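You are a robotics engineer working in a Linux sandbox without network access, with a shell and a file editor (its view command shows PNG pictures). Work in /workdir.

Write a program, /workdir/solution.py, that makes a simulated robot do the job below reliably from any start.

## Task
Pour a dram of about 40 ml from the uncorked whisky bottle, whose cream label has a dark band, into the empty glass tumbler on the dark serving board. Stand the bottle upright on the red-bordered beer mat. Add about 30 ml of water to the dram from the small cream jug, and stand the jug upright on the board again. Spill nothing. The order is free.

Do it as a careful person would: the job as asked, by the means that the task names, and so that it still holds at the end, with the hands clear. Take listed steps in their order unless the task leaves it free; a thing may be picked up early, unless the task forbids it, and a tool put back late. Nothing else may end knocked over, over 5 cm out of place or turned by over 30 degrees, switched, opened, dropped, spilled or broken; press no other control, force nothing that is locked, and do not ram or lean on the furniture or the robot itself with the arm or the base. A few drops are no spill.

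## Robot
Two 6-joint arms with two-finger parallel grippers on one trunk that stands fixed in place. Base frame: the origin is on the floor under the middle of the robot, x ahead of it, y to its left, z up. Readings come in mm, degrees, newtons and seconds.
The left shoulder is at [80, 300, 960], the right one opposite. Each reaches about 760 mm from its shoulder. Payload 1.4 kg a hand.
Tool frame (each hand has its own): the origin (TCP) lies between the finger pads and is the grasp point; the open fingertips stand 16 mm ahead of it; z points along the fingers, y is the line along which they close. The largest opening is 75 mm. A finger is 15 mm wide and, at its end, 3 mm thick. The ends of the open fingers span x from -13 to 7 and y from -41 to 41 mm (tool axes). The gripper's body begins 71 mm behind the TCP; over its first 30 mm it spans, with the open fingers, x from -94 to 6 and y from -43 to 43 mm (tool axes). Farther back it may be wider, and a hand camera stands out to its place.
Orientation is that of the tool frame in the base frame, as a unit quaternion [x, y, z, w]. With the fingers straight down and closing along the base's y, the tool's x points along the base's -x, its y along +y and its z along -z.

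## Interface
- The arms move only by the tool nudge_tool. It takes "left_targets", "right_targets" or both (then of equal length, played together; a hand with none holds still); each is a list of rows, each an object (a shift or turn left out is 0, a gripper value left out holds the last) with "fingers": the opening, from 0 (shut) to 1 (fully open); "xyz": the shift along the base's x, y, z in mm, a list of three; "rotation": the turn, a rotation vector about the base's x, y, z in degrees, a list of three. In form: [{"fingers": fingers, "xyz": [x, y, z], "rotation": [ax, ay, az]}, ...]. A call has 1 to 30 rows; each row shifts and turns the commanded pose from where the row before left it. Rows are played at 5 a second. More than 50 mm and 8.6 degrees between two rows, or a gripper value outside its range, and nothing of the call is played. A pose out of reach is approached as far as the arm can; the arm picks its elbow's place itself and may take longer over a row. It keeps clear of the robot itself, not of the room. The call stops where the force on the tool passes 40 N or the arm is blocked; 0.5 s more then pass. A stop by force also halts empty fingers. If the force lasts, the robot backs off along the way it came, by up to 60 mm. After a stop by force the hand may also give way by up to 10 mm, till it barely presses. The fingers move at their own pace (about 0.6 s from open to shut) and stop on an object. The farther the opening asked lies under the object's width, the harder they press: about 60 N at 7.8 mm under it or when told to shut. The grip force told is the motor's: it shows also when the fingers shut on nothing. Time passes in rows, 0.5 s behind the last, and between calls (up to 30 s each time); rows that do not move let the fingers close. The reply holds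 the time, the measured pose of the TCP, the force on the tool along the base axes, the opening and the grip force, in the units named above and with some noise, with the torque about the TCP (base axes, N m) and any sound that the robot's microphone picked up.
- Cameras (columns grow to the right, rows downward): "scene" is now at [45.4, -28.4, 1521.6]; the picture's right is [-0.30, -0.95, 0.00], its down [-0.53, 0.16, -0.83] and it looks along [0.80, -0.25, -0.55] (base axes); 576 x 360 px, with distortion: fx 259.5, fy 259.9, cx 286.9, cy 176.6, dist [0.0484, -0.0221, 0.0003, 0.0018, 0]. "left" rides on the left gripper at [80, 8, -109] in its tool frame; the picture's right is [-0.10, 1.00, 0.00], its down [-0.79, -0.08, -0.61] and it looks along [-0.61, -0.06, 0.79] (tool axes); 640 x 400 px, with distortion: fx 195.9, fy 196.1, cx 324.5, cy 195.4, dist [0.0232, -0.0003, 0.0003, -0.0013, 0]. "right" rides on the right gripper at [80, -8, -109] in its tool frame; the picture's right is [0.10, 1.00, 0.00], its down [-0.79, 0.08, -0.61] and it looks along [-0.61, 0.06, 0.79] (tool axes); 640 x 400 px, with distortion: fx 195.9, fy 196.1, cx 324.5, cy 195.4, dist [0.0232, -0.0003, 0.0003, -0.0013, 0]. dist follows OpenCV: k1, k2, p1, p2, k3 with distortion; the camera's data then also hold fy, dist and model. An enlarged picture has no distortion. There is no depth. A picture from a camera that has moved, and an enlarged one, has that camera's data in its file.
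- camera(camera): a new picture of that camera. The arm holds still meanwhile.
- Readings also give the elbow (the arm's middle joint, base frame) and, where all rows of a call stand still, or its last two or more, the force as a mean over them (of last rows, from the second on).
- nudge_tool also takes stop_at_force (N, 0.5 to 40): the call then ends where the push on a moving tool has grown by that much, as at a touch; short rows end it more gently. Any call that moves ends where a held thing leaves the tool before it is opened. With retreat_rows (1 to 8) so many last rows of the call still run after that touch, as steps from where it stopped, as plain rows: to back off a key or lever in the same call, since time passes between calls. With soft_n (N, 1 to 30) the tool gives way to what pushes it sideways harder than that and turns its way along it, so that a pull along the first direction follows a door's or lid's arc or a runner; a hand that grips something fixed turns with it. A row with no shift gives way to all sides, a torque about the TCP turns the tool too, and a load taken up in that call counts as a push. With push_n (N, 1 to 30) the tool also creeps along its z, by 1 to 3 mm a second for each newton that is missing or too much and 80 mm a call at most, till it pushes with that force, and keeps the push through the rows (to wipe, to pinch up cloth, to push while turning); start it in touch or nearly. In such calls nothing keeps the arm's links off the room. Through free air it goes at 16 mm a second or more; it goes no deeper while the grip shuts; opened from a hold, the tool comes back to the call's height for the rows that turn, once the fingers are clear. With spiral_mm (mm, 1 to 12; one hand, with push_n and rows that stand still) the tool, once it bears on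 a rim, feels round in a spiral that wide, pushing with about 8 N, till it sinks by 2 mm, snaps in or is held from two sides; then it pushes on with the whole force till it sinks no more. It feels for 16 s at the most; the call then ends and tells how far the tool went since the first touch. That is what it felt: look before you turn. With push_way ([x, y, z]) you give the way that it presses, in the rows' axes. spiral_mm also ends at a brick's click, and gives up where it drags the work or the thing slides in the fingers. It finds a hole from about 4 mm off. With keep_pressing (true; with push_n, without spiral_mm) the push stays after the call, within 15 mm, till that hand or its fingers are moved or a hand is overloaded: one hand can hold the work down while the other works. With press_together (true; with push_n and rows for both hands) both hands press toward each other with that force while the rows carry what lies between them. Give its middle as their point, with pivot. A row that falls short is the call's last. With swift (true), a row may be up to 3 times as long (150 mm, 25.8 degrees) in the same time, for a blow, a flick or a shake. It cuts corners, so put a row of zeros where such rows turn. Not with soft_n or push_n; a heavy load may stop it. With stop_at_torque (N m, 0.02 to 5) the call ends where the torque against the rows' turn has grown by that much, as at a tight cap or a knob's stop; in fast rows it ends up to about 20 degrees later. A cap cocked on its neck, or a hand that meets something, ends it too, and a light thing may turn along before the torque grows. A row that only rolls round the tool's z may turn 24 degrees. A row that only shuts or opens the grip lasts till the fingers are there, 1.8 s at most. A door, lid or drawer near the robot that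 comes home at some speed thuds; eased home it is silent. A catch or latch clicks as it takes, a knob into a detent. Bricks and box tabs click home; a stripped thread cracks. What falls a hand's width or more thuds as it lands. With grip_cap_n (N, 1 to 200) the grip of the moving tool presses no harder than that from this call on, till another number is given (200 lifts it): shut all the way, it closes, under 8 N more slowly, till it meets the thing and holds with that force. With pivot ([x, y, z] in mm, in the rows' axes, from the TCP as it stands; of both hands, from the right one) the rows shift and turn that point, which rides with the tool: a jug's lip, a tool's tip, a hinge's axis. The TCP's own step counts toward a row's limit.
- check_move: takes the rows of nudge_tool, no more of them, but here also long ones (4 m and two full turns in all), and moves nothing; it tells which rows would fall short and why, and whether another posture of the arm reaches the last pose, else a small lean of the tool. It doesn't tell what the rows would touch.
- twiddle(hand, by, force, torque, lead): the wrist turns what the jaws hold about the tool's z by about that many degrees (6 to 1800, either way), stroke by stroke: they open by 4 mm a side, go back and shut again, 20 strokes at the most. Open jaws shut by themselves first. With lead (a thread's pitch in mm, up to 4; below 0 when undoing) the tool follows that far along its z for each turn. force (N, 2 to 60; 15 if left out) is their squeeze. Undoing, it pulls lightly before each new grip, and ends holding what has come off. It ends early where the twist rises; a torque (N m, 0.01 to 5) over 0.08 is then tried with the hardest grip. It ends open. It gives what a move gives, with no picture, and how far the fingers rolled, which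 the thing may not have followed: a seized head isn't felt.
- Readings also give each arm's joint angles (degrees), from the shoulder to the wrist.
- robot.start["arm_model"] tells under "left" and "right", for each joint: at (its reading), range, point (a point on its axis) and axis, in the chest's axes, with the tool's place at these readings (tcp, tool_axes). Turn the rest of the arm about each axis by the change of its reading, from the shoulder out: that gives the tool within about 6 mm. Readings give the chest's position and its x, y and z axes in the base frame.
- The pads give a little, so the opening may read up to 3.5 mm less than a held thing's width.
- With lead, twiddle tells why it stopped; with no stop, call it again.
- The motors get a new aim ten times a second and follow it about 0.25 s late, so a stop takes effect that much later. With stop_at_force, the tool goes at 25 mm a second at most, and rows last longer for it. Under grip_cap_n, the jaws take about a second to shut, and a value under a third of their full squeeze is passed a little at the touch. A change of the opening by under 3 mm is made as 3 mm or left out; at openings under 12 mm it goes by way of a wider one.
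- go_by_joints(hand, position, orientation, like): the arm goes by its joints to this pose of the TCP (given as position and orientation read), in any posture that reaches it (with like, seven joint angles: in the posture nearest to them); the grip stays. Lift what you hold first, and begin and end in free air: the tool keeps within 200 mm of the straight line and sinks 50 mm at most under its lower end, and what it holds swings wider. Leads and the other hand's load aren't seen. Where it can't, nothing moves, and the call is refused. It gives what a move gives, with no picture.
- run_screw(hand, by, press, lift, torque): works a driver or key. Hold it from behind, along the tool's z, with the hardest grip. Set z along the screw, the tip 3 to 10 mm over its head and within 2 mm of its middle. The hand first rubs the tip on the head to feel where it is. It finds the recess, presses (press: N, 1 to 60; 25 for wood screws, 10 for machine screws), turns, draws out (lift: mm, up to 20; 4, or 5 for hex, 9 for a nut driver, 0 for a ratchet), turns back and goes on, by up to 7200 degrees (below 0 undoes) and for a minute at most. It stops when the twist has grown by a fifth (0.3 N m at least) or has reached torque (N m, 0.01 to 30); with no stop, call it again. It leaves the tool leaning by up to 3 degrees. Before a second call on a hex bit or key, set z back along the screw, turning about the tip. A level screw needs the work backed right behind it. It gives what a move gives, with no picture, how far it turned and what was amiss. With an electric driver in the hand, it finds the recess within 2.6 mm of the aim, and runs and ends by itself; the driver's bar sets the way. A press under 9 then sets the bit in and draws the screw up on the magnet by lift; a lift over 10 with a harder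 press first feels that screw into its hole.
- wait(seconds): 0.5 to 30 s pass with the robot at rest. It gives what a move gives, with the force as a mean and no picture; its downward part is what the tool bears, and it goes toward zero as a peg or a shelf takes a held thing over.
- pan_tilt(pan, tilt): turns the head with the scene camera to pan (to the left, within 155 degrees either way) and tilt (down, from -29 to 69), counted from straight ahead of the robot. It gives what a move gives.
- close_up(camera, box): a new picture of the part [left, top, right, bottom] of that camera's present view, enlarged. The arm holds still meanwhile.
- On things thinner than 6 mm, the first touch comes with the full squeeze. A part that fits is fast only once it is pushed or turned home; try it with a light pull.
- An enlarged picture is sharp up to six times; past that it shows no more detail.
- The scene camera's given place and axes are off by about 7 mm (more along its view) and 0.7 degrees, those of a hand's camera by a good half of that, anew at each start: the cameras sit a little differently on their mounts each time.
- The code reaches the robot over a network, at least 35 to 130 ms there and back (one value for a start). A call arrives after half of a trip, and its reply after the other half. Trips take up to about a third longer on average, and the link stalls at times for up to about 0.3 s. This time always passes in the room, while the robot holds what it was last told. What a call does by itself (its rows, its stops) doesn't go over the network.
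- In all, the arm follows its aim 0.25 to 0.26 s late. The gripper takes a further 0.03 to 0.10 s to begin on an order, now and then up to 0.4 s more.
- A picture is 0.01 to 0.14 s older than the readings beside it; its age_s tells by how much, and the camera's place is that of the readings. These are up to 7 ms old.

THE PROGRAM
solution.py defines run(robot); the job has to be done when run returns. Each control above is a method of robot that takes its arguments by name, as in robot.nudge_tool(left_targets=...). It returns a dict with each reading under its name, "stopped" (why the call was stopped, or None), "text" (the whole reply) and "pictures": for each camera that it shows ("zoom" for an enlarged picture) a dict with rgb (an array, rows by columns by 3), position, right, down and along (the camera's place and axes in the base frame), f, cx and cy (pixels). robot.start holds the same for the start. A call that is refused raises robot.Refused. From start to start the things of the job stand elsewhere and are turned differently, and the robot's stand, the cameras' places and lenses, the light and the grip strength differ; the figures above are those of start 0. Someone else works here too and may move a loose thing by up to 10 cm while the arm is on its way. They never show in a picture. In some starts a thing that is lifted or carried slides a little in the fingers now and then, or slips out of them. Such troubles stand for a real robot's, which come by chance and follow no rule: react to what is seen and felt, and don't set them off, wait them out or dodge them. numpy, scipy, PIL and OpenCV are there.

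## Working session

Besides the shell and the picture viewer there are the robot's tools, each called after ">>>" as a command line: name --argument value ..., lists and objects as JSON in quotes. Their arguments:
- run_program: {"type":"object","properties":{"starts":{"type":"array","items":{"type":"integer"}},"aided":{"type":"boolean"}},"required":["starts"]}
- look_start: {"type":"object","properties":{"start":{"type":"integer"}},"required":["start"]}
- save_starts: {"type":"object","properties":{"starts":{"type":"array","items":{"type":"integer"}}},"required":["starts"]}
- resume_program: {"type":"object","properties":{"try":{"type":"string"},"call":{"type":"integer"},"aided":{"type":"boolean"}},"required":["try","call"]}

Start 0 reads:
time_s: 0.0
left_position: [397.8, 299.4, 884.6]
left_orientation: [0.005, 1.0, 0.003, 0.002]
left_wrist_force: [-0.8, 0.5, -0.6]
left_ft_torque: [0.02, 0.01, -0.01]
left_opening: 75.1
left_grasp_force: 0.1
left_joint angles: [0.3, 26.7, 0.0, 93.3, 59.8, 90.3, -0.3]
left_elbow: [199.1, 298.9, 1196.1]
right_position: [305.2, -300.3, 884.2]
right_orientation: [-0.003, 1.0, -0.004, -0.001]
right_wrist_force: [-1.2, 0.6, -0.7]
right_ft_torque: [-0.02, -0.01, -0.01]
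right_opening: 75.1
right_grasp_force: 0.0
right_joint angles: [0.3, 8.0, 0.0, 118.4, 53.7, 90.4, -0.2]
right_elbow: [117.1, -299.9, 1221.0]
chest position: [0.1, 0.1, 960.0]
chest axes: [[1.0, 0.0, 0.0], [0.0, 1.0, 0.0], [0.0, 0.0, 1.0]]
head pan, tilt: [-17.3, 33.5]
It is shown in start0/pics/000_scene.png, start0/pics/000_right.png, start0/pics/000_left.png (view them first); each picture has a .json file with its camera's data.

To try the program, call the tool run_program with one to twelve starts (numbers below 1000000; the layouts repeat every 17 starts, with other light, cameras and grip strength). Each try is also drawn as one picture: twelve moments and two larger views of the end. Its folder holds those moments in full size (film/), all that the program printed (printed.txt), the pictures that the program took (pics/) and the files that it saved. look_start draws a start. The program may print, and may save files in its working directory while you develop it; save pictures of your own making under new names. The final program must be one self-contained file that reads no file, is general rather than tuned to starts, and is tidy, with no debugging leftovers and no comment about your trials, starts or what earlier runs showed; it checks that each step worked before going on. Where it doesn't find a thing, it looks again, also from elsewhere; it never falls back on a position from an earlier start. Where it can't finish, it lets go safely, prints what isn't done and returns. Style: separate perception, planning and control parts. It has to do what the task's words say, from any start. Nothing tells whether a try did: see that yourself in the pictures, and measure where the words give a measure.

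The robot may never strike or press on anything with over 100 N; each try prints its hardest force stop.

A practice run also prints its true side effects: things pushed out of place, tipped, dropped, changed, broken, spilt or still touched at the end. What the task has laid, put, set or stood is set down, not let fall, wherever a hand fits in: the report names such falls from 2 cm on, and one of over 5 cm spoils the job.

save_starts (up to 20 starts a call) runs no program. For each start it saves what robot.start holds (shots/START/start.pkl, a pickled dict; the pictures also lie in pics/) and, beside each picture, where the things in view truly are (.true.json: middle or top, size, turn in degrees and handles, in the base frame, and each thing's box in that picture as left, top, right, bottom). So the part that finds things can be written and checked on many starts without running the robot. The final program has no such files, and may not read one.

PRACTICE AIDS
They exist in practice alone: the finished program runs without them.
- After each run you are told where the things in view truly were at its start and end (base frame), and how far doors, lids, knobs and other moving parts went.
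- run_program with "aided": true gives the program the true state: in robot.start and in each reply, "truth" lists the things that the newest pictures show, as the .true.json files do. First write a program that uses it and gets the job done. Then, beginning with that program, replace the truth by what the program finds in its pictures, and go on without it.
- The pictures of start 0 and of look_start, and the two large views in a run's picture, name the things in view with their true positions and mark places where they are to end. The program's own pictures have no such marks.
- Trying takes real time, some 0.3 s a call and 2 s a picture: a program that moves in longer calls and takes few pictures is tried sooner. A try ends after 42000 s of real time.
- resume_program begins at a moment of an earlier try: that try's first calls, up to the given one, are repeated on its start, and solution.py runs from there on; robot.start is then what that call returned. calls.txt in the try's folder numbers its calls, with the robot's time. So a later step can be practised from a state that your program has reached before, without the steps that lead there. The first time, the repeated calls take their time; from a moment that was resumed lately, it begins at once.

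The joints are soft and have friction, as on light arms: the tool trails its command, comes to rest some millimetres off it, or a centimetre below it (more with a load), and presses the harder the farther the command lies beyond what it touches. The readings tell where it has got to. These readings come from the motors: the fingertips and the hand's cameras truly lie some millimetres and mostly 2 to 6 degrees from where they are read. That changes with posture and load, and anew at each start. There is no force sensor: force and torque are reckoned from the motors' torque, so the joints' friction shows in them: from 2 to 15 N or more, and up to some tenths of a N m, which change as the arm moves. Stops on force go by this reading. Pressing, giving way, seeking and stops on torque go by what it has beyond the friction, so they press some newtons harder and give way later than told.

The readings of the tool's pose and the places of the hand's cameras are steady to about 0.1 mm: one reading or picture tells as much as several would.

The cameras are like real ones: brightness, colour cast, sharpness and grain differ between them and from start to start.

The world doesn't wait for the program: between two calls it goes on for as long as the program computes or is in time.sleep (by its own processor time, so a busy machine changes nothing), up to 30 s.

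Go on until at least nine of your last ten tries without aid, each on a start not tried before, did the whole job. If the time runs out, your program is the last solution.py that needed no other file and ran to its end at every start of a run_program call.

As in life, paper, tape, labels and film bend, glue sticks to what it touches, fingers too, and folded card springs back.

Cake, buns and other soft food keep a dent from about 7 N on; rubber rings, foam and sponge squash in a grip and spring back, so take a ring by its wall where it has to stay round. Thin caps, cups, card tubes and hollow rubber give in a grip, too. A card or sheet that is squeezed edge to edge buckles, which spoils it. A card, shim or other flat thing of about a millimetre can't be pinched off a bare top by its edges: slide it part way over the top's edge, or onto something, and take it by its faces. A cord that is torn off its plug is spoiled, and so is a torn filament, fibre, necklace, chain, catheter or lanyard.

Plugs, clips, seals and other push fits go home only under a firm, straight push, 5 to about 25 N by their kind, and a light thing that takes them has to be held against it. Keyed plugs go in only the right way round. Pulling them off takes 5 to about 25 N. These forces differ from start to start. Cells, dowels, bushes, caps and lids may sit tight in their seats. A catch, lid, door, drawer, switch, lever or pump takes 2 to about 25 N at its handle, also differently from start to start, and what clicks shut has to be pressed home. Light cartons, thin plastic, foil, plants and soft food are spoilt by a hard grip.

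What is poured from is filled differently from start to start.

```bash
cd /workdir; ls -laR . | head -50; cat start0/pics/*.json; nproc; python3 -c "import cv2, scipy, numpy; print(cv2.__version__, scipy.__version__, numpy.__version__)"; pip list 2>/dev/null
```

```text
.:
total 16
drwxr-xr-x  4 agent agent 4096 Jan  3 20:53 .
drwxr-xr-x 22 root  root  4096 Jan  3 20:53 ..
drwxr-xr-x  2 agent agent 4096 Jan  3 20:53 pics
drwxr-xr-x  3 agent agent 4096 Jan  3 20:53 start0

./pics:
total 8
drwxr-xr-x 2 agent agent 4096 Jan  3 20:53 .
drwxr-xr-x 4 agent agent 4096 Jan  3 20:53 ..

./start0:
total 12
drwxr-xr-x 3 agent agent 4096 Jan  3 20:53 .
drwxr-xr-x 4 agent agent 4096 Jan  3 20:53 ..
drwxr-xr-x 2 agent agent 4096 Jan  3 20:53 pics

./start0/pics:
total 1028
drwxr-xr-x 2 agent agent   4096 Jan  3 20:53 .
drwxr-xr-x 3 agent agent   4096 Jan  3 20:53 ..
-rw-r--r-- 1 agent agent    272 Jan  1  1970 000_left.json
-rw-r--r-- 1 agent agent 361862 Jan  1  1970 000_left.png
-rw-r--r-- 1 agent agent    275 Jan  1  1970 000_right.json
-rw-r--r-- 1 agent agent 361133 Jan  1  1970 000_right.png
-rw-r--r-- 1 agent agent    271 Jan  1  1970 000_scene.json
-rw-r--r-- 1 agent agent 301902 Jan  1  1970 000_scene.png
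{"position": [317.9, 307.0, 994.8], "right": [0.107, 0.9943, 0.0062], "down": [0.7841, -0.0882, 0.6143], "along": [0.6114, -0.0608, -0.789], "f": 195.9, "cx": 324.5, "cy": 195.4, "fy": 196.1, "dist": [0.0232, -0.0003, 0.0003, -0.0013, 0], "model": "radial", "age_s": 0.04}{"position": [226.5, -307.8, 994.1], "right": [-0.1057, 0.9944, -0.0071], "down": [0.7873, 0.088, 0.6103], "along": [0.6074, 0.0588, -0.7922], "f": 195.9, "cx": 324.5, "cy": 195.4, "fy": 196.1, "dist": [0.0232, -0.0003, 0.0003, -0.0013, 0], "model": "radial", "age_s": 0.037}{"position": [45.4, -28.4, 1521.6], "right": [-0.297, -0.9549, 0.0], "down": [-0.5274, 0.164, -0.8336], "along": [0.796, -0.2476, -0.5523], "f": 259.5, "cx": 286.9, "cy": 176.6, "fy": 259.9, "dist": [0.0484, -0.0221, 0.0003, 0.0018, 0], "model": "radial", "age_s": 0.046}2
4.12.0 1.16.1 2.3.5
```

View /workdir/start0/pics/000_scene.png

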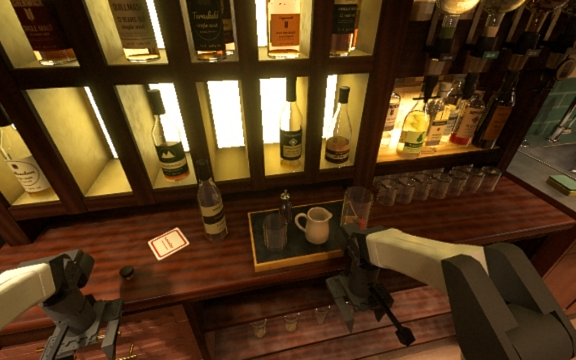

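View /workdir/start0/pics/000_right.png

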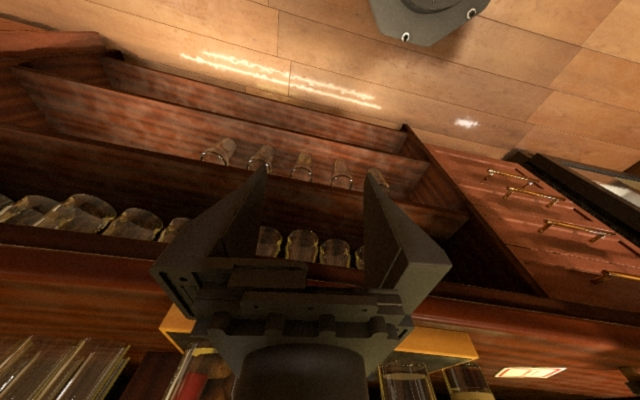

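View /workdir/start0/pics/000_left.png

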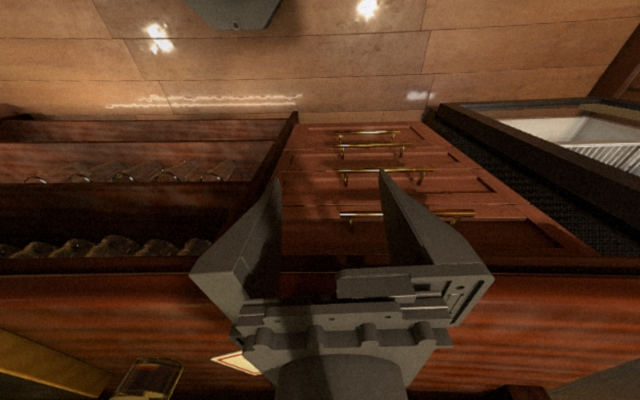

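>>> save_starts --starts '[0,1,2,3,4,5,6,7,8,9,10,11,12,13,14,15,16]'

```text
shots/0: start.pkl, 
shots/1: start.pkl, 
shots/2: start.pkl, pics/000_scene.true.json, pics/000_right.true.json, pics/000_left.true.json
shots/3: start.pkl, 
shots/4: start.pkl, 
shots/5: start.pkl, 
shots/6: start.pkl, 
shots/7: start.pkl, 
shots/8: start.pkl, 
shots/9: start.pkl, pics/000_scene.true.json, pics/000_right.true.json, pics/000_left.true.json
shots/10: start.pkl, 
shots/11: start.pkl, 
shots/12: start.pkl, pics/000_scene.true.json, pics/000_right.true.json, pics/000_left.true.json
shots/13: start.pkl, 
shots/14: start.pkl, 
shots/15: start.pkl, 
shots/16: start.pkl, 
```

>>> look_start --start 0

```text
time_s: 0.0
left_position: [397.8, 299.4, 884.6]
left_orientation: [0.005, 1.0, 0.003, 0.002]
left_wrist_force: [-0.8, 0.5, -0.6]
left_ft_torque: [0.02, 0.01, -0.01]
left_opening: 75.1
left_grasp_force: 0.1
left_joint angles: [0.3, 26.7, 0.0, 93.3, 59.8, 90.3, -0.3]
left_elbow: [199.1, 298.9, 1196.1]
right_position: [305.2, -300.3, 884.2]
right_orientation: [-0.003, 1.0, -0.004, -0.001]
right_wrist_force: [-1.2, 0.6, -0.7]
right_ft_torque: [-0.02, -0.01, -0.01]
right_opening: 75.1
right_grasp_force: 0.0
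right_joint angles: [0.3, 8.0, 0.0, 118.4, 53.7, 90.4, -0.2]
right_elbow: [117.1, -299.9, 1221.0]
chest position: [0.1, 0.1, 960.0]
chest axes: [[1.0, 0.0, 0.0], [0.0, 1.0, 0.0], [0.0, 0.0, 1.0]]
head pan, tilt: [-17.3, 33.5]
pictures: runs/002_start0/pics/000_scene.png, runs/002_start0/pics/000_right.png, runs/002_start0/pics/000_left.png
```

```bash
cd /workdir; ls -R shots/0 shots/2 runs; cat shots/2/pics/*.true.json; echo; cat shots/9/pics/000_scene.true.json; echo; cat shots/12/pics/000_scene.true.json; python3 -c "
import pickle
d=pickle.load(open('shots/0/start.pkl','rb'))
for k,v in d.items():
    if k=='pictures':
        for c,p in v.items(): print(c,{a:(b if a!='rgb' else b.shape) for a,b in p.items()})
    else: print(k,':',v)
"
```

```text
runs:
002_start0

runs/002_start0:
pics

runs/002_start0/pics:
000_left.json
000_left.png
000_right.json
000_right.png
000_scene.json
000_scene.png

shots/0:
pics
start.pkl

shots/0/pics:
000_left.json
000_left.png
000_right.json
000_right.png
000_scene.json
000_scene.png

shots/2:
pics
start.pkl

shots/2/pics:
000_left.json
000_left.png
000_left.true.json
000_right.json
000_right.png
000_right.true.json
000_scene.json
000_scene.png
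000_scene.true.json
{"time_s": 0.0, "things": [{"name": "whisky bottle", "centre": [628.0, 171.0, 1040.0], "size": [65.0, 65.0, 274.0], "yaw": 38.0, "tilt": 0, "foot_top_z": [903.0, 1177.0], "box": [194, 356, 255, 403]}, {"name": "medium tumbler", "centre": [543.0, -18.0, 975.0], "size": [68.0, 68.0, 88.0], "yaw": -69.0, "tilt": 0, "foot_top_z": [931.0, 1019.0], "box": [-29, 356, 75, 414]}, {"name": "beer mat", "centre": [505.0, 265.0, 904.0], "size": [94.0, 94.0, 2.0], "yaw": -165.0, "tilt": 0, "foot_top_z": [903.0, 905.0]}, {"name": "water jug", "centre": [567.0, -167.0, 974.0], "size": [105.0, 73.0, 86.0], "yaw": -97.0, "tilt": 0, "foot_top_z": [931.0, 1017.0], "handles": [[561.0, -212.0, 986.0]], "box": [-27, 375, -20, 384]}, {"name": "cork stopper", "centre": [513.0, 357.0, 919.0], "size": [32.0, 32.0, 32.0], "yaw": -84.0, "tilt": 0, "foot_top_z": [903.0, 935.0]}, {"name": "glass jar", "centre": [579.0, -282.0, 1006.0], "size": [78.0, 78.0, 150.0], "yaw": -84.0, "tilt": 0, "foot_top_z": [931.0, 1081.0]}, {"name": "serving board", "centre": [616.0, -151.0, 917.0], "size": [365.0, 220.0, 28.0], "yaw": -84.0, "tilt": 0, "foot_top_z": [903.0, 931.0], "box": [-28, 317, 171, 405]}, {"name": "top bar drawer", "centre": [646.0, 516.0, 752.0], "handles": [[428.0, 494.0, 768.0]], "moves": "slides", "axis": [-0.99, -0.1, 0.0], "now": 0.0, "shut_open": [0.0, 415.0], "box": [284, 204, 667, 265]}, {"name": "dasher bottle", "centre": [659.0, -83.0, 978.0], "size": [42.0, 42.0, 94.0], "yaw": -84.0, "tilt": 0, "foot_top_z": [931.0, 1025.0], "box": [46, 388, 74, 410]}, {"name": "dasher top", "centre": [659.0, -83.0, 1034.0], "size": [30.0, 30.0, 42.0], "yaw": -84.0, "tilt": 0, "foot_top_z": [1013.0, 1055.0]}]}{"time_s": 0.0, "things": [{"name": "whisky bottle", "centre": [628.0, 171.0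, 1040.0], "size": [65.0, 65.0, 274.0], "yaw": 38.0, "tilt": 0, "foot_top_z": [903.0, 1177.0], "box": [564, 360, 659, 412]}, {"name": "medium tumbler", "centre": [543.0, -18.0, 975.0], "size": [68.0, 68.0, 88.0], "yaw": -69.0, "tilt": 0, "foot_top_z": [931.0, 1019.0], "box": [499, 364, 589, 408]}, {"name": "beer mat", "centre": [505.0, 265.0, 904.0], "size": [94.0, 94.0, 2.0], "yaw": -165.0, "tilt": 0, "foot_top_z": [903.0, 905.0]}, {"name": "water jug", "centre": [567.0, -167.0, 974.0], "size": [105.0, 73.0, 86.0], "yaw": -97.0, "tilt": 0, "foot_top_z": [931.0, 1017.0], "handles": [[561.0, -212.0, 986.0]], "box": [384, 365, 460, 403]}, {"name": "cork stopper", "centre": [513.0, 357.0, 919.0], "size": [32.0, 32.0, 32.0], "yaw": -84.0, "tilt": 0, "foot_top_z": [903.0, 935.0]}, {"name": "glass jar", "centre": [579.0, -282.0, 1006.0], "size": [78.0, 78.0, 150.0], "yaw": -84.0, "tilt": 0, "foot_top_z": [931.0, 1081.0]}, {"name": "serving board", "centre": [616.0, -151.0, 917.0], "size": [365.0, 220.0, 28.0], "yaw": -84.0, "tilt": 0, "foot_top_z": [903.0, 931.0], "box": [385, 329, 596, 396]}, {"name": "top bar drawer", "centre": [646.0, 516.0, 752.0], "handles": [[428.0, 494.0, 768.0]], "moves": "slides", "axis": [-0.99, -0.1, 0.0], "now": 0.0, "shut_open": [0.0, 415.0], "box": [588, 223, 667, 279]}, {"name": "dasher bottle", "centre": [659.0, -83.0, 978.0], "size": [42.0, 42.0, 94.0], "yaw": -84.0, "tilt": 0, "foot_top_z": [931.0, 1025.0]}, {"name": "dasher top", "centre": [659.0, -83.0, 1034.0], "size": [30.0, 30.0, 42.0], "yaw": -84.0, "tilt": 0, "foot_top_z": [1013.0, 1055.0]}]}{"time_s": 0.0, "things": [{"name": "whisky bottle", "centre": [628.0, 171.0, 1040.0], "size": [65.0, 65.0, 274.0], "yaw": 38.0, "tilt": 0, "foot_top_z": [903.0, 1177.0], "box": [260, 98, 281, 176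]}, {"name": "medium tumbler", "centre": [543.0, -18.0, 975.0], "size": [68.0, 68.0, 88.0], "yaw": -69.0, "tilt": 0, "foot_top_z": [931.0, 1019.0], "box": [313, 161, 338, 196]}, {"name": "beer mat", "centre": [505.0, 265.0, 904.0], "size": [94.0, 94.0, 2.0], "yaw": -165.0, "tilt": 0, "foot_top_z": [903.0, 905.0], "box": [221, 181, 251, 204]}, {"name": "water jug", "centre": [567.0, -167.0, 974.0], "size": [105.0, 73.0, 86.0], "yaw": -97.0, "tilt": 0, "foot_top_z": [931.0, 1017.0], "handles": [[561.0, -212.0, 986.0]], "box": [354, 161, 395, 195]}, {"name": "cork stopper", "centre": [513.0, 357.0, 919.0], "size": [32.0, 32.0, 32.0], "yaw": -84.0, "tilt": 0, "foot_top_z": [903.0, 935.0], "box": [209, 178, 216, 189]}, {"name": "glass jar", "centre": [579.0, -282.0, 1006.0], "size": [78.0, 78.0, 150.0], "yaw": -84.0, "tilt": 0, "foot_top_z": [931.0, 1081.0], "box": [396, 144, 446, 199]}, {"name": "serving board", "centre": [616.0, -151.0, 917.0], "size": [365.0, 220.0, 28.0], "yaw": -84.0, "tilt": 0, "foot_top_z": [903.0, 931.0], "box": [309, 154, 434, 211]}, {"name": "top bar drawer", "centre": [646.0, 516.0, 752.0], "handles": [[428.0, 494.0, 768.0]], "moves": "slides", "axis": [-0.99, -0.1, 0.0], "now": 0.0, "shut_open": [0.0, 415.0], "box": [120, 211, 251, 230]}, {"name": "dasher bottle", "centre": [659.0, -83.0, 978.0], "size": [42.0, 42.0, 94.0], "yaw": -84.0, "tilt": 0, "foot_top_z": [931.0, 1025.0], "box": [338, 146, 353, 170]}, {"name": "dasher top", "centre": [659.0, -83.0, 1034.0], "size": [30.0, 30.0, 42.0], "yaw": -84.0, "tilt": 0, "foot_top_z": [1013.0, 1055.0], "box": [344, 137, 353, 148]}]}
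{"time_s": 0.0, "things": [{"name": "whisky bottle", "centre": [505.0, 135.0, 1040.0], "size": [65.0, 65.0, 274.0], "yaw": 164.0, "tilt": 0, "foot_top_z": [903.0, 1177.0], "box": [195, 87, 238, 182]}, {"name": "medium tumbler", "centre": [572.0, 8.0, 975.0], "size": [68.0, 68.0, 88.0], "yaw": 166.0, "tilt": 0, "foot_top_z": [931.0, 1019.0], "box": [255, 116, 280, 156]}, {"name": "beer mat", "centre": [645.0, 279.0, 904.0], "size": [94.0, 94.0, 2.0], "yaw": -36.0, "tilt": 0, "foot_top_z": [903.0, 905.0], "box": [162, 128, 202, 157]}, {"name": "water jug", "centre": [538.0, -122.0, 974.0], "size": [105.0, 73.0, 86.0], "yaw": -86.0, "tilt": 0, "foot_top_z": [931.0, 1017.0], "handles": [[541.0, -167.0, 986.0]], "box": [297, 124, 334, 162]}, {"name": "serving board", "top": [604.0, -134.0, 931.0], "size": [340.0, 200.0], "yaw": -86.0}, {"name": "cork stopper", "centre": [520.0, 377.0, 919.0], "size": [32.0, 32.0, 32.0], "yaw": -86.0, "tilt": 0, "foot_top_z": [903.0, 935.0]}, {"name": "glass jar", "centre": [563.0, -264.0, 1006.0], "size": [78.0, 78.0, 150.0], "yaw": -86.0, "tilt": 0, "foot_top_z": [931.0, 1081.0], "box": [347, 92, 389, 152]}, {"name": "serving board", "centre": [604.0, -134.0, 917.0], "size": [365.0, 220.0, 28.0], "yaw": -86.0, "tilt": 0, "foot_top_z": [903.0, 931.0], "box": [254, 109, 385, 177]}, {"name": "top bar drawer", "centre": [658.0, 531.0, 752.0], "handles": [[440.0, 517.0, 768.0]], "moves": "slides", "axis": [-1.0, -0.07, 0.0], "now": 0.0, "shut_open": [0.0, 415.0], "box": [88, 202, 201, 232]}, {"name": "pint glass", "centre": [711.0, 160.0, 713.0], "size": [90.0, 90.0, 156.0], "yaw": -86.0, "tilt": 180, "foot_top_z": [635.0, 791.0]}, {"name": "dasher bottle", "centre": [650.0, -68.0, 978.0], "size": [42.0, 42.0, 94.0], "yaw": -86.0, "tilt": 0, "foot_top_z":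 [931.0, 1025.0], "box": [285, 106, 299, 133]}, {"name": "second bar drawer", "centre": [658.0, 531.0, 615.0], "handles": [[440.0, 517.0, 631.0]], "moves": "slides", "axis": [-1.0, -0.07, 0.0], "now": 0.0, "shut_open": [0.0, 415.0], "box": [84, 215, 210, 252]}, {"name": "dasher top", "centre": [650.0, -68.0, 1034.0], "size": [30.0, 30.0, 42.0], "yaw": -86.0, "tilt": 0, "foot_top_z": [1013.0, 1055.0], "box": [287, 94, 298, 107]}]}
{"time_s": 0.0, "things": [{"name": "whisky bottle", "centre": [532.0, 109.0, 1040.0], "size": [65.0, 65.0, 274.0], "yaw": -105.0, "tilt": 0, "foot_top_z": [903.0, 1177.0], "box": [125, 150, 187, 251]}, {"name": "medium tumbler", "centre": [679.0, -30.0, 975.0], "size": [68.0, 68.0, 88.0], "yaw": -2.0, "tilt": 0, "foot_top_z": [931.0, 1019.0], "box": [201, 152, 229, 190]}, {"name": "beer mat", "centre": [641.0, 142.0, 904.0], "size": [94.0, 94.0, 2.0], "yaw": 105.0, "tilt": 0, "foot_top_z": [903.0, 905.0], "box": [139, 195, 182, 230]}, {"name": "water jug", "centre": [563.0, -63.0, 974.0], "size": [105.0, 73.0, 86.0], "yaw": -72.0, "tilt": 0, "foot_top_z": [931.0, 1017.0], "handles": [[577.0, -105.0, 986.0]], "box": [212, 179, 252, 221]}, {"name": "serving board", "top": [610.0, -177.0, 931.0], "size": [340.0, 200.0], "yaw": -86.0}, {"name": "glass jar", "centre": [569.0, -307.0, 1006.0], "size": [78.0, 78.0, 150.0], "yaw": -86.0, "tilt": 0, "foot_top_z": [931.0, 1081.0], "box": [306, 138, 339, 197]}, {"name": "serving board", "centre": [610.0, -177.0, 917.0], "size": [365.0, 220.0, 28.0], "yaw": -86.0, "tilt": 0, "foot_top_z": [903.0, 931.0], "box": [204, 155, 338, 242]}, {"name": "top bar drawer", "centre": [661.0, 488.0, 752.0], "handles": [[443.0, 473.0, 768.0]], "moves": "slides", "axis": [-1.0, -0.07, 0.0], "now": 0.0, "shut_open": [0.0, 415.0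], "box": [-10, 288, 152, 362]}, {"name": "pint glass", "centre": [716.0, 117.0, 713.0], "size": [90.0, 90.0, 156.0], "yaw": -86.0, "tilt": 180, "foot_top_z": [635.0, 791.0]}, {"name": "dasher bottle", "centre": [655.0, -111.0, 978.0], "size": [42.0, 42.0, 94.0], "yaw": -86.0, "tilt": 0, "foot_top_z": [931.0, 1025.0], "box": [238, 160, 255, 187]}, {"name": "second bar drawer", "centre": [661.0, 488.0, 615.0], "handles": [[443.0, 473.0, 631.0]], "moves": "slides", "axis": [-1.0, -0.07, 0.0], "now": 0.0, "shut_open": [0.0, 415.0], "box": [-8, 302, 166, 362]}, {"name": "dasher top", "centre": [655.0, -111.0, 1034.0], "size": [30.0, 30.0, 42.0], "yaw": -86.0, "tilt": 0, "foot_top_z": [1013.0, 1055.0], "box": [238, 148, 250, 161]}]}stopped : None
text : time_s: 0.0
left_position: [397.8, 299.4, 884.6]
left_orientation: [0.005, 1.0, 0.003, 0.002]
left_wrist_force: [-0.8, 0.5, -0.6]
left_ft_torque: [0.02, 0.01, -0.01]
left_opening: 75.1
left_grasp_force: 0.1
left_joint angles: [0.3, 26.7, 0.0, 93.3, 59.8, 90.3, -0.3]
left_elbow: [199.1, 298.9, 1196.1]
right_position: [305.2, -300.3, 884.2]
right_orientation: [-0.003, 1.0, -0.004, -0.001]
right_wrist_force: [-1.2, 0.6, -0.7]
right_ft_torque: [-0.02, -0.01, -0.01]
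right_opening: 75.1
right_grasp_force: 0.0
right_joint angles: [0.3, 8.0, 0.0, 118.4, 53.7, 90.4, -0.2]
right_elbow: [117.1, -299.9, 1221.0]
chest position: [0.1, 0.1, 960.0]
chest axes: [[1.0, 0.0, 0.0], [0.0, 1.0, 0.0], [0.0, 0.0, 1.0]]
head pan, tilt: [-17.3, 33.5]
time_s : 0.0
left_position : [397.8, 299.4, 884.6]
left_orientation : [0.005, 1.0, 0.003, 0.002]
left_wrist_force : [-0.8, 0.5, -0.6]
left_ft_torque : [0.02, 0.01, -0.01]
left_opening : 75.1
left_grasp_force : 0.1
left_joint angles : [0.3, 26.7, 0.0, 93.3, 59.8, 90.3, -0.3]
left_elbow : [199.1, 298.9, 1196.1]
right_position : [305.2, -300.3, 884.2]
right_orientation : [-0.003, 1.0, -0.004, -0.001]
right_wrist_force : [-1.2, 0.6, -0.7]
right_ft_torque : [-0.02, -0.01, -0.01]
right_opening : 75.1
right_grasp_force : 0.0
right_joint angles : [0.3, 8.0, 0.0, 118.4, 53.7, 90.4, -0.2]
right_elbow : [117.1, -299.9, 1221.0]
chest position : [0.1, 0.1, 960.0]
chest axes : [[1.0, 0.0, 0.0], [0.0, 1.0, 0.0], [0.0, 0.0, 1.0]]
head pan, tilt : [-17.3, 33.5]
scene {'position': array([  45.4,  -28.4, 1521.6]), 'right': array([-0.297 , -0.9549,  0.    ]), 'down': array([-0.5274,  0.164 , -0.8336]), 'along': array([ 0.796 , -0.2476, -0.5523]), 'f': 259.5, 'cx': 286.9, 'cy': 176.6, 'fy': 259.9, 'dist': array([ 0.0484, -0.0221,  0.0003,  0.0018,  0.    ]), 'model': 'radial', 'age_s': 0.046, 'rgb': (360, 576, 3)}
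right {'position': array([ 226.5, -307.8,  994.1]), 'right': array([-0.1057,  0.9944, -0.0071]), 'down': array([0.7873, 0.088 , 0.6103]), 'along': array([ 0.6074,  0.0588, -0.7922]), 'f': 195.9, 'cx': 324.5, 'cy': 195.4, 'fy': 196.1, 'dist': array([ 0.0232, -0.0003,  0.0003, -0.0013,  0.    ]), 'model': 'radial', 'age_s': 0.037, 'rgb': (400, 640, 3)}
left {'position': array([317.9, 307. , 994.8]), 'right': array([0.107 , 0.9943, 0.0062]), 'down': array([ 0.7841, -0.0882,  0.6143]), 'along': array([ 0.6114, -0.0608, -0.789 ]), 'f': 195.9, 'cx': 324.5, 'cy': 195.4, 'fy': 196.1, 'dist': array([ 0.0232, -0.0003,  0.0003, -0.0013,  0.    ]), 'model': 'radial', 'age_s': 0.04, 'rgb': (400, 640, 3)}
arm_model : {'left': {'at': [0.27, 26.74, 0.0, 93.28, 59.79, 90.32, -0.31], 'range': [[-148.0, 173.0], [-88.0, 118.0], [0.0, 0.0], [2.0, 175.0], [-88.0, 88.0], [2.0, 178.0], [-118.0, 118.0]], 'point': [[60.0, 300.0, -40.9], [80.0, 299.9, 0.0], [80.0, 299.9, 0.0], [198.8, 299.3, 235.8], [440.9, 298.2, 165.2], [480.7, 298.0, 91.3], [441.3, 298.4, 55.9]], 'axis': [[0.0, 0.0, -1.0], [0.0048, 1.0, 0.0], [0.0, 0.0, 0.0], [0.0048, 1.0, 0.0], [0.0048, 1.0, 0.0], [1.0, -0.0048, 0.0034], [-0.0035, -0.0055, 1.0]], 'slides': [False, False, False, False, False, False, False], 'tcp': [397.8, 299.5, -75.3], 'tool_axes': [[-0.9999, 0.0101, -0.0034], [0.0101, 0.9999, 0.0055], [0.0035, 0.0055, -1.0]]}, 'right': {'at': [0.27, 8.0, 0.0, 118.41, 53.67, 90.44, -0.18], 'range': [[-148.0, 173.0], [-88.0, 118.0], [0.0, 0.0], [2.0, 175.0], [-88.0, 88.0], [2.0, 178.0], [-118.0, 118.0]], 'point': [[60.0, -300.0, -40.9], [80.0, -299.9, 0.0], [80.0, -299.9, 0.0], [116.7, -299.7, 261.4], [349.5, -298.6, 164.3], [388.9, -298.5, 90.2], [349.4, -298.9, 55.0]], 'axis': [[0.0, 0.0, 1.0], [-0.0047, 1.0, 0.0], [0.0, 0.0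, 0.0], [-0.0047, 1.0, 0.0], [-0.0047, 1.0, 0.0], [-1.0, -0.0047, 0.0015], [-0.0015, -0.0077, -1.0]], 'slides': [False, False, False, False, False, False, False], 'tcp': [305.2, -300.3, -75.9], 'tool_axes': [[-1.0, -0.0078, 0.0016], [-0.0078, 0.9999, -0.0077], [-0.0015, -0.0077, -1.0]]}}
```

View /workdir/runs/002_start0/pics/000_scene.png

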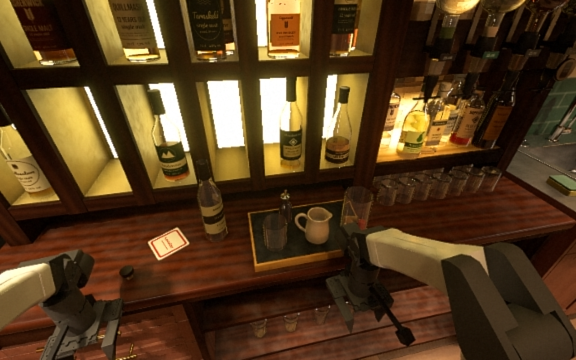

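```bash
cd /workdir; mkdir -p dev; cat > dev/mont.py <<'E'
import sys, cv2, numpy as np
def mont(files, out, cols=3, scale=1.0, labels=None):
    ims=[cv2.imread(f) if isinstance(f,str) else f for f in files]
    h=max(i.shape[0] for i in ims); w=max(i.shape[1] for i in ims)
    rows=(len(ims)+cols-1)//cols
    M=np.zeros((rows*h,cols*w,3),np.uint8)
    for k,i in enumerate(ims):
        i=i.copy()
        cv2.putText(i,str(labels[k] if labels else (files[k][-28:] if isinstance(files[k],str) else k)),(5,15),0,0.5,(0,255,0),1)
        M[k//cols*h:k//cols*h+i.shape[0],k%cols*w:k%cols*w+i.shape[1]]=i
    if scale!=1: M=cv2.resize(M,None,fx=scale,fy=scale,interpolation=cv2.INTER_AREA if scale<1 else cv2.INTER_CUBIC)
    cv2.imwrite(out,M)
if __name__=='__main__':
    mont(sys.argv[4:],sys.argv[1],int(sys.argv[2]),float(sys.argv[3]))
E
python3 dev/mont.py dev/m1.png 3 1 shots/{0..8}/pics/000_scene.png; python3 dev/mont.py dev/m2.png 3 1 shots/{9..16}/pics/000_scene.png
python3 -c "
import pickle
for s in range(17):
    d=pickle.load(open(f'shots/{s}/start.pkl','rb'))
    p=d['pictures']['scene'];q=d['pictures']['left']
    print(s,d['left_position'],d['right_position'],d['chest position'],d['head pan, tilt'],p['position'],p['f'],q['f'],q['position'], 'truth' in d)
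"
```

```text
0 [397.8, 299.4, 884.6] [305.2, -300.3, 884.2] [0.1, 0.1, 960.0] [-17.3, 33.5] [  45.4  -28.4 1521.6] 259.5 195.9 [317.9 307.  994.8] False
1 [397.7, 301.7, 885.1] [395.9, -301.2, 884.1] [0.0, -0.0, 959.9] [-17.3, 35.1] [  44.3  -28.2 1518.9] 272.8 195.9 [317.7 308.5 994.8] False
2 [306.8, 302.9, 884.4] [305.4, -300.7, 883.9] [-0.0, 0.1, 959.9] [10.0, 45.5] [  39.4   15.1 1502.5] 230.0 195.9 [226.2 309.6 993.9] False
3 [397.7, 299.4, 884.7] [303.2, -300.6, 884.5] [0.2, 0.0, 960.0] [-2.8, 43.8] [  42.1   -4.3 1505.2] 264.3 195.9 [317.9 306.8 994.5] False
4 [397.2, 302.8, 886.1] [308.4, -297.9, 884.6] [-0.0, -0.1, 960.1] [4.3, 49.1] [  36.9    6.2 1497.2] 251.6 195.9 [317.4 309.4 996.2] False
5 [397.2, 302.5, 884.0] [396.9, -300.3, 884.4] [0.2, 0.1, 960.0] [-5.3, 44.8] [  41.    -8.  1503.7] 301.0 195.9 [317.5 309.5 994.2] False
6 [397.5, 301.4, 885.8] [397.9, -300.9, 884.6] [-0.1, 0.1, 960.0] [-5.9, 38.7] [  45.8   -9.5 1513.2] 228.7 195.9 [317.2 308.5 995.7] False
7 [393.4, 303.1, 891.1] [306.1, -302.3, 884.5] [0.0, 0.2, 960.1] [-12.8, 49.0] [  35.2  -18.5 1497.3] 235.1 195.9 [ 315.   309.6 1002.5] False
8 [400.1, 304.0, 888.6] [308.9, -300.5, 884.8] [-0.2, -0.1, 960.0] [-4.0, 38.1] [  46.4   -6.4 1514.1] 299.9 195.9 [318.4 309.5 997.4] False
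9 [396.9, 303.3, 884.6] [305.3, -300.4, 884.0] [0.1, -0.1, 960.1] [-5.1, 52.4] [  33.4   -7.1 1492.5] 260.7 195.9 [317.3 309.7 994.8] False
10 [399.2, 300.6, 884.4] [399.7, -297.5, 884.3] [0.0, 0.2, 959.8] [-16.0, 50.0] [  33.2  -22.6 1495.9] 234.2 195.9 [318.5 308.8 993.8] False
11 [396.6, 299.6, 884.9] [393.5, -303.1, 884.5] [-0.2, 0.2, 959.9] [11.4, 43.4] [  40.8   17.6 1505.8] 289.5 195.9 [317.2 306.8 995.5] False
12 [397.7, 299.9, 885.6] [306.0, -300.1, 884.2] [0.0, -0.1, 959.9] [-17.9, 41.4] [  39.8  -27.7 1508.7] 274.0 195.9 [317.6 307.1 995.2] False
13 [393.3, 303.2, 890.1] [396.4, -297.2, 884.3] [0.1, -0.1, 960.1] [8.3, 52.5] [  32.8   11.4 1492.4] 227.6 195.9 [ 315.3  309.5 1001.4] False
14 [396.6, 299.8, 885.0] [396.8, -304.1, 884.2] [0.1, -0.0, 960.0] [10.9, 31.3] [  49.2   18.4 1525.4] 273.7 195.9 [317.1 307.2 995.4] False
15 [396.5, 298.9, 887.1] [396.9, -303.3, 884.4] [-0.0, 0.0, 959.9] [-0.1, 42.2] [ 4.3500e+01 -2.0000e-01  1.5075e+03] 223.0 195.9 [316.9 307.1 997.2] False
16 [394.0, 302.9, 888.1] [396.1, -300.4, 885.1] [0.2, 0.2, 960.1] [6.5, 34.2] [  48.6   10.7 1520.5] 267.4 195.9 [315.7 309.6 999.2] False
```

View /workdir/dev/m1.png

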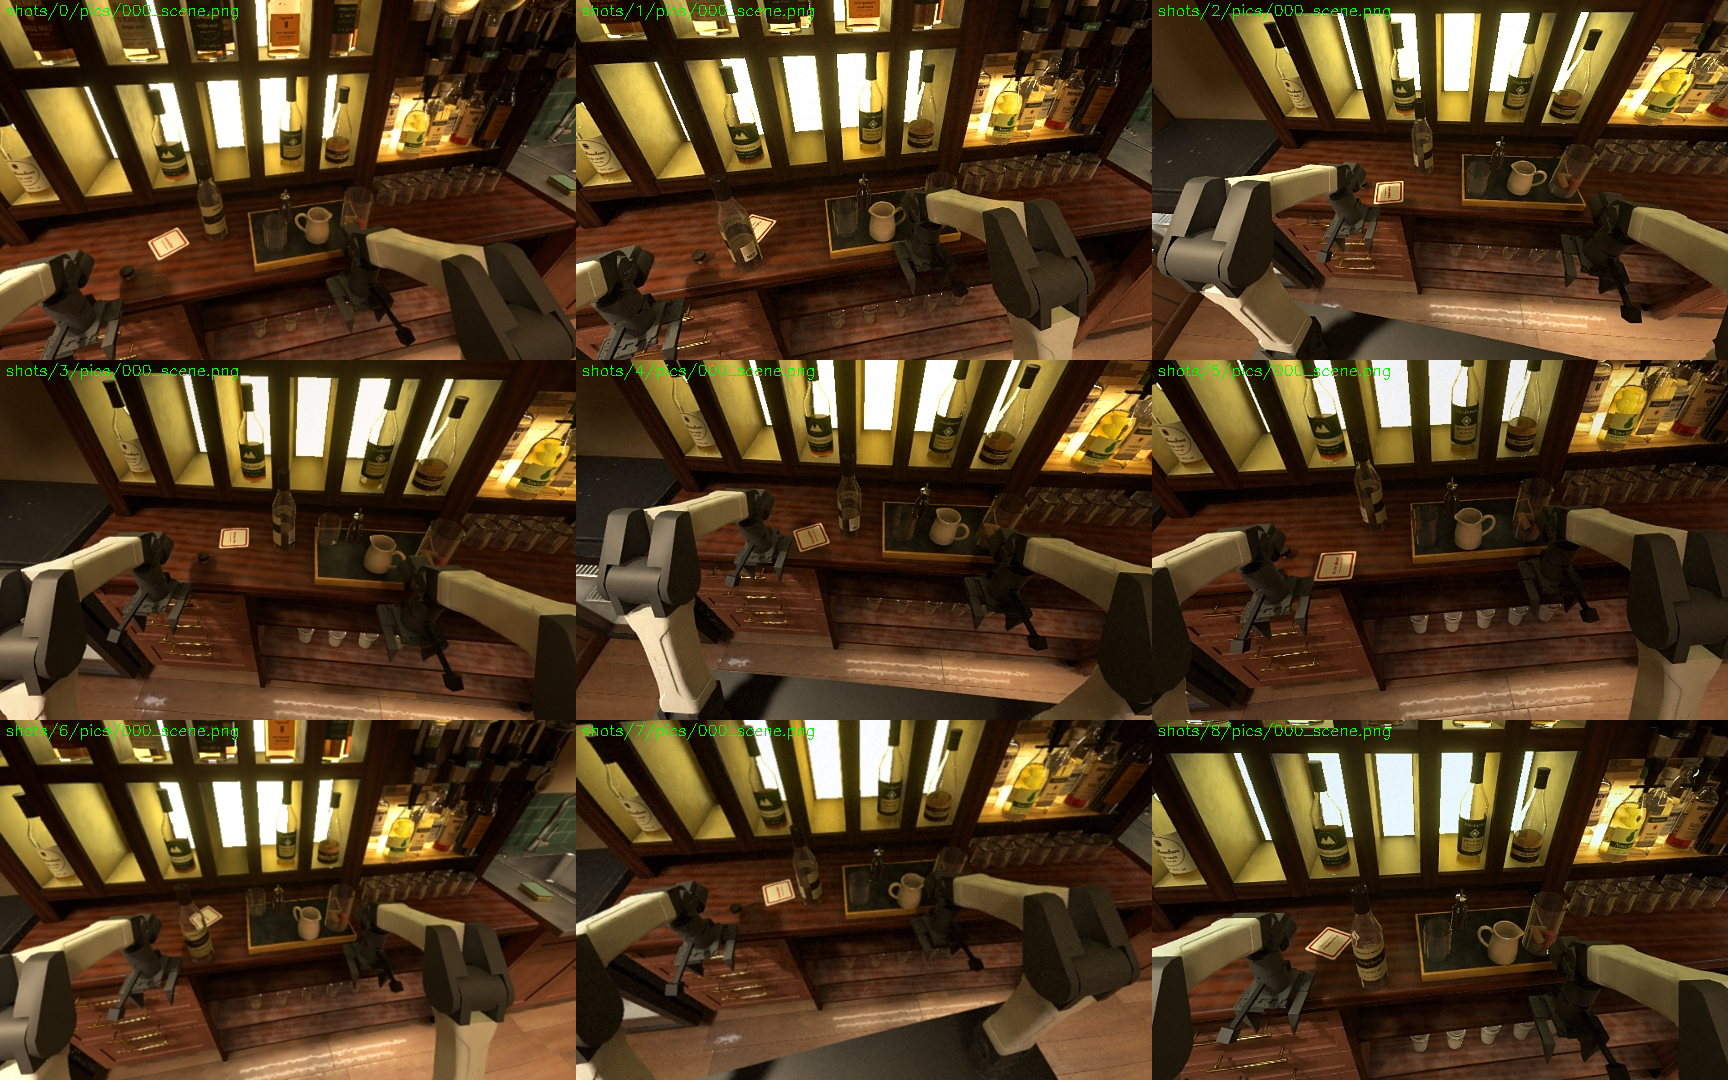

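View /workdir/dev/m2.png

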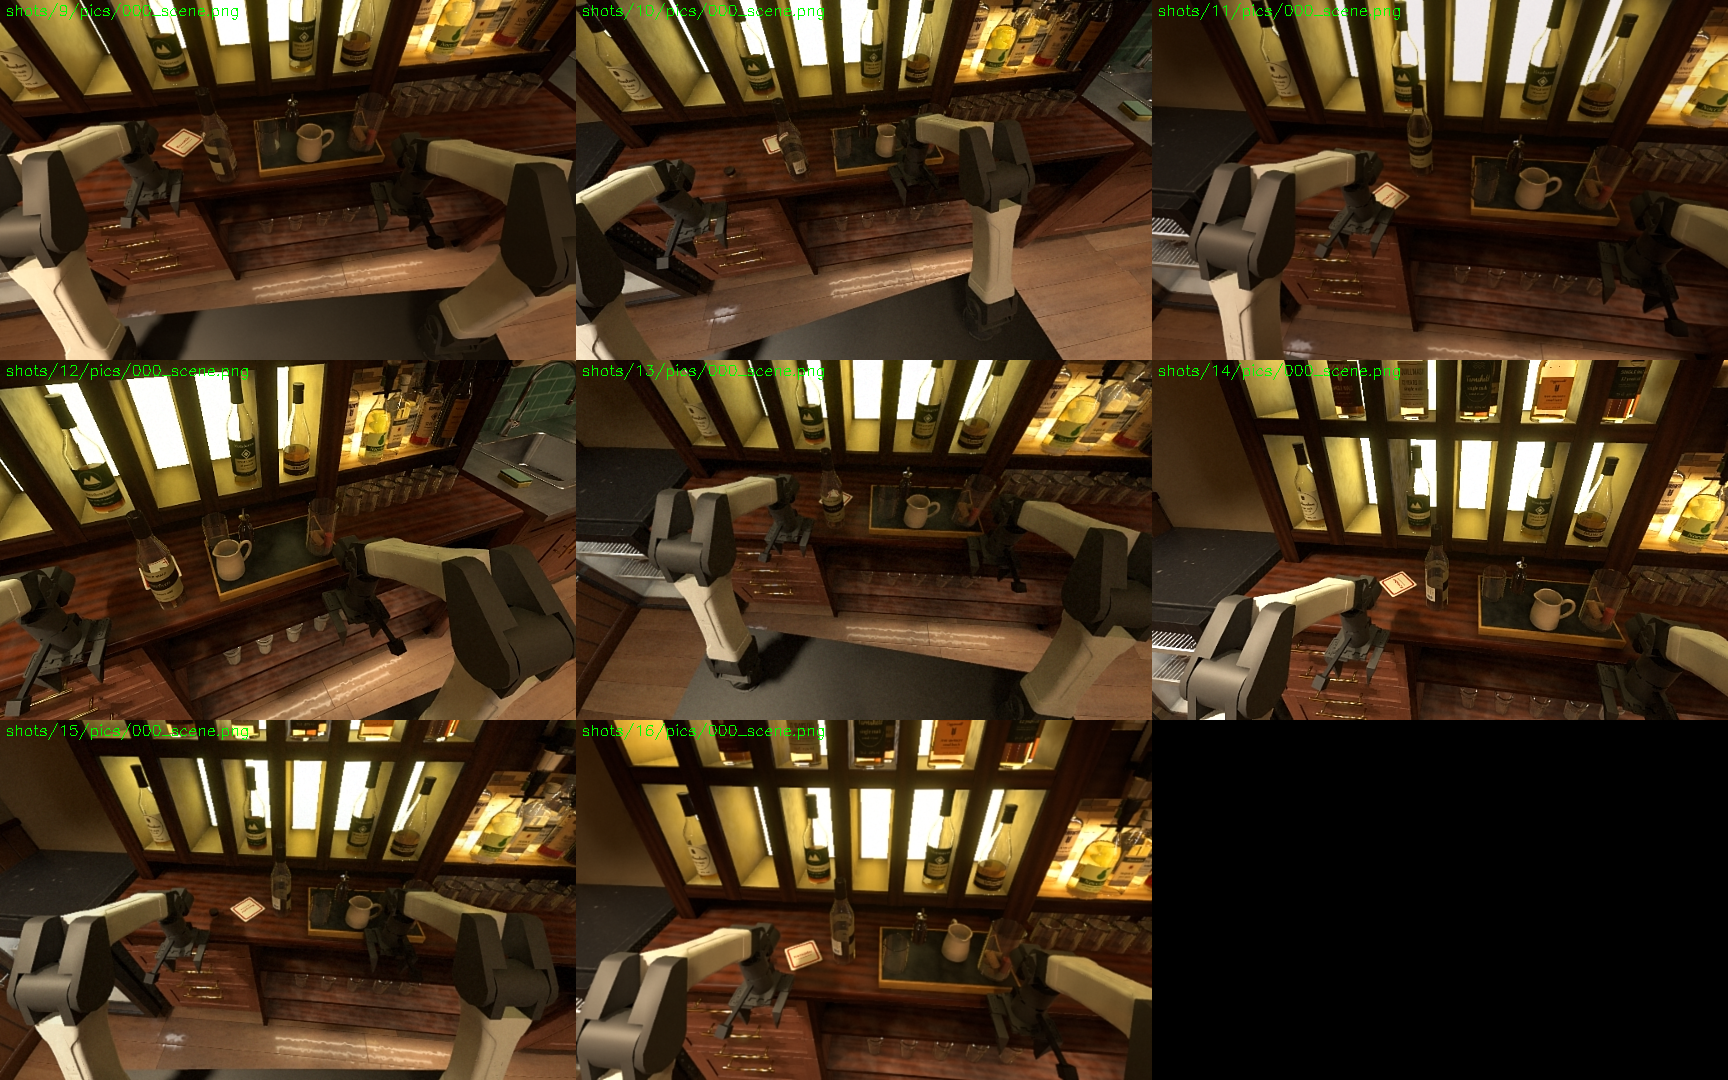

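```bash
cd /workdir; cat > solution.py <<'E'
import numpy as np, pickle, json, cv2
def proj(p, X):
    d=np.asarray(X,float)-p['position']
    return np.array([p['cx']+p['f']*d@p['right']/(d@p['along']), p['cy']+p['f']*d@p['down']/(d@p['along'])])
def run(robot):
    print(robot.start.get('truth'))
    print([m for m in dir(robot) if not m.startswith('_')])
    r=robot.nudge_tool(left_targets=[{'xyz':[-25,20,0]}]*5,right_targets=[{'xyz':[-15,-30,0]}]*5)
    print(r['text'], r.keys(), r['pictures'].keys())
    r=robot.pan_tilt(pan=0,tilt=45)
    print(r['text'], r['pictures'].keys())
    r=robot.camera(camera='scene')
    print(r['text'])
    p=r['pictures']['scene']
    T=r.get('truth')
    print(T)
    things=T['things'] if isinstance(T,dict) else T
    for t in things:
        if t['name'] in ('whisky bottle','medium tumbler','water jug','beer mat'):
            u,v=proj(p,t['centre']); w=48 if t['name']!='whisky bottle' else 90
            z=robot.close_up(camera='scene',box=[int(u-w),int(v-w*.625),int(u+w),int(v+w*.625)])
            print(z['text'],{k:{a:(b if a!='rgb' else b.shape) for a,b in q.items()} for k,q in z['pictures'].items()})
    u,v=proj(p,[600,-80,950])
    for w,h in ((20,20),(48,48),(150,60)):
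        z=robot.close_up(camera='scene',box=[int(u-w),int(v-h),int(u+w),int(v+h)])
        print(z['text'],{k:{a:(b if a!='rgb' else b.shape) for a,b in q.items()} for k,q in z['pictures'].items()})
E
```

```text
(no output)
```

>>> run_program --starts '[2]' --aided true

```text
start 2: the program ran to its end; ended at 3 s after 10 calls; force stops 0; side effects: none; picture: runs/003_start2/film.png
truly, at the start (base frame, mm): whisky bottle middle [628.0, 171.0, 1040.0], turned 38.0 degrees; medium tumbler middle [543.0, -18.0, 975.0], turned -69.0 degrees; beer mat middle [505.0, 265.0, 904.0], turned -165.0 degrees; water jug middle [567.0, -167.0, 974.0], turned -97.0 degrees; cork stopper middle [513.0, 357.0, 919.0], turned -84.0 degrees; glass jar middle [579.0, -282.0, 1006.0], turned -84.0 degrees; serving board middle [616.0, -151.0, 917.0], turned -84.0 degrees; top bar drawer middle [646.0, 516.0, 752.0], slid to 0.0 (shut 0.0, open 415.0); dasher bottle middle [659.0, -83.0, 978.0], turned -84.0 degrees; dasher top middle [659.0, -83.0, 1034.0], turned -84.0 degrees
truly, at the end (base frame, mm): whisky bottle middle [628.0, 171.0, 1040.0], turned 38.0 degrees; medium tumbler middle [543.0, -18.0, 975.0], turned -69.0 degrees; beer mat middle [505.0, 265.0, 904.0], turned -165.0 degrees; water jug middle [567.0, -167.0, 974.0], turned -97.0 degrees; serving board top [616.0, -151.0, 931.0], turned -84.0 degrees; cork stopper middle [513.0, 357.0, 919.0], turned -84.0 degrees; glass jar middle [579.0, -282.0, 1006.0], turned -84.0 degrees
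truly, parts that move: top bar drawer slides from 0 (shut) to 415 (open) mm: 0 at the start, 0 to 0 on the way, 0 at the end
, -282.0, 1006.0], 'size': [78.0, 78.0, 150.0], 'yaw': -84.0, 'tilt': 0, 'foot_top_z': [931.0, 1081.0]}]
3.22 times; it has an f, cx and cy of its own {'zoom': {'position': array([4.1100e+01, 1.0000e-01, 1.5032e+03]), 'right': array([ 8.e-04, -1.e+00,  0.e+00]), 'down': array([-7.073e-01, -6.000e-04, -7.069e-01]), 'along': array([ 7.069e-01,  6.000e-04, -7.073e-01]), 'f': 741.2, 'cx': 455.8, 'cy': 267.0, 'age_s': 0.016, 'rgb': (358, 576, 3)}}
5.99 times; it has an f, cx and cy of its own {'zoom': {'position': array([4.1100e+01, 1.0000e-01, 1.5032e+03]), 'right': array([ 8.e-04, -1.e+00,  0.e+00]), 'down': array([-7.073e-01, -6.000e-04, -7.069e-01]), 'along': array([ 7.069e-01,  6.000e-04, -7.073e-01]), 'f': 1377.1, 'cx': 257.7, 'cy': 146.7, 'age_s': 0.032, 'rgb': (358, 576, 3)}}
6.00 times; it has an f, cx and cy of its own {'zoom': {'position': array([4.1100e+01, 1.0000e-01, 1.5032e+03]), 'right': array([ 8.e-04, -1.e+00,  0.e+00]), 'down': array([-7.073e-01, -6.000e-04, -7.069e-01]), 'along': array([ 7.069e-01,  6.000e-04, -7.073e-01]), 'f': 1381.0, 'cx': 775.7, 'cy': 9.3, 'age_s': 0.016, 'rgb': (358, 576, 3)}}
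5.99 times; it has an f, cx and cy of its own {'zoom': {'position': array([4.1100e+01, 1.0000e-01, 1.5032e+03]), 'right': array([ 8.e-04, -1.e+00,  0.e+00]), 'down': array([-7.073e-01, -6.000e-04, -7.069e-01]), 'along': array([ 7.069e-01,  6.000e-04, -7.073e-01]), 'f': 1377.1, 'cx': -14.9, 'cy': 176.9, 'age_s': 0.032, 'rgb': (358, 576, 3)}}
8.99 times; it has an f, cx and cy of its own {'zoom': {'position': array([4.1100e+01, 1.0000e-01, 1.5032e+03]), 'right': array([ 8.e-04, -1.e+00,  0.e+00]), 'down': array([-7.073e-01, -6.000e-04, -7.069e-01]), 'along': array([ 7.069e-01,  6.000e-04, -7.073e-01]), 'f': 2067.1, 'cx': 80.9, 'cy': 193.6, 'age_s': 0.016, 'rgb': (358, 576, 3)}}
3.75 times; it has an f, cx and cy of its own {'zoom': {'position': array([4.1100e+01, 1.0000e-01, 1.5032e+03]), 'right': array([ 8.e-04, -1.e+00,  0.e+00]), 'down': array([-7.073e-01, -6.000e-04, -7.069e-01]), 'along': array([ 7.069e-01,  6.000e-04, -7.073e-01]), 'f': 861.4, 'cx': 202.2, 'cy': 185.1, 'age_s': 0.033, 'rgb': (358, 576, 3)}}
1.95 times; it has an f, cx and cy of its own {'zoom': {'position': array([4.1100e+01, 1.0000e-01, 1.5032e+03]), 'right': array([ 8.e-04, -1.e+00,  0.e+00]), 'down': array([-7.073e-01, -6.000e-04, -7.069e-01]), 'along': array([ 7.069e-01,  6.000e-04, -7.073e-01]), 'f': 449.4, 'cx': 245.6, 'cy': 182.1, 'age_s': 0.016, 'rgb': (358, 576, 3)}}
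```

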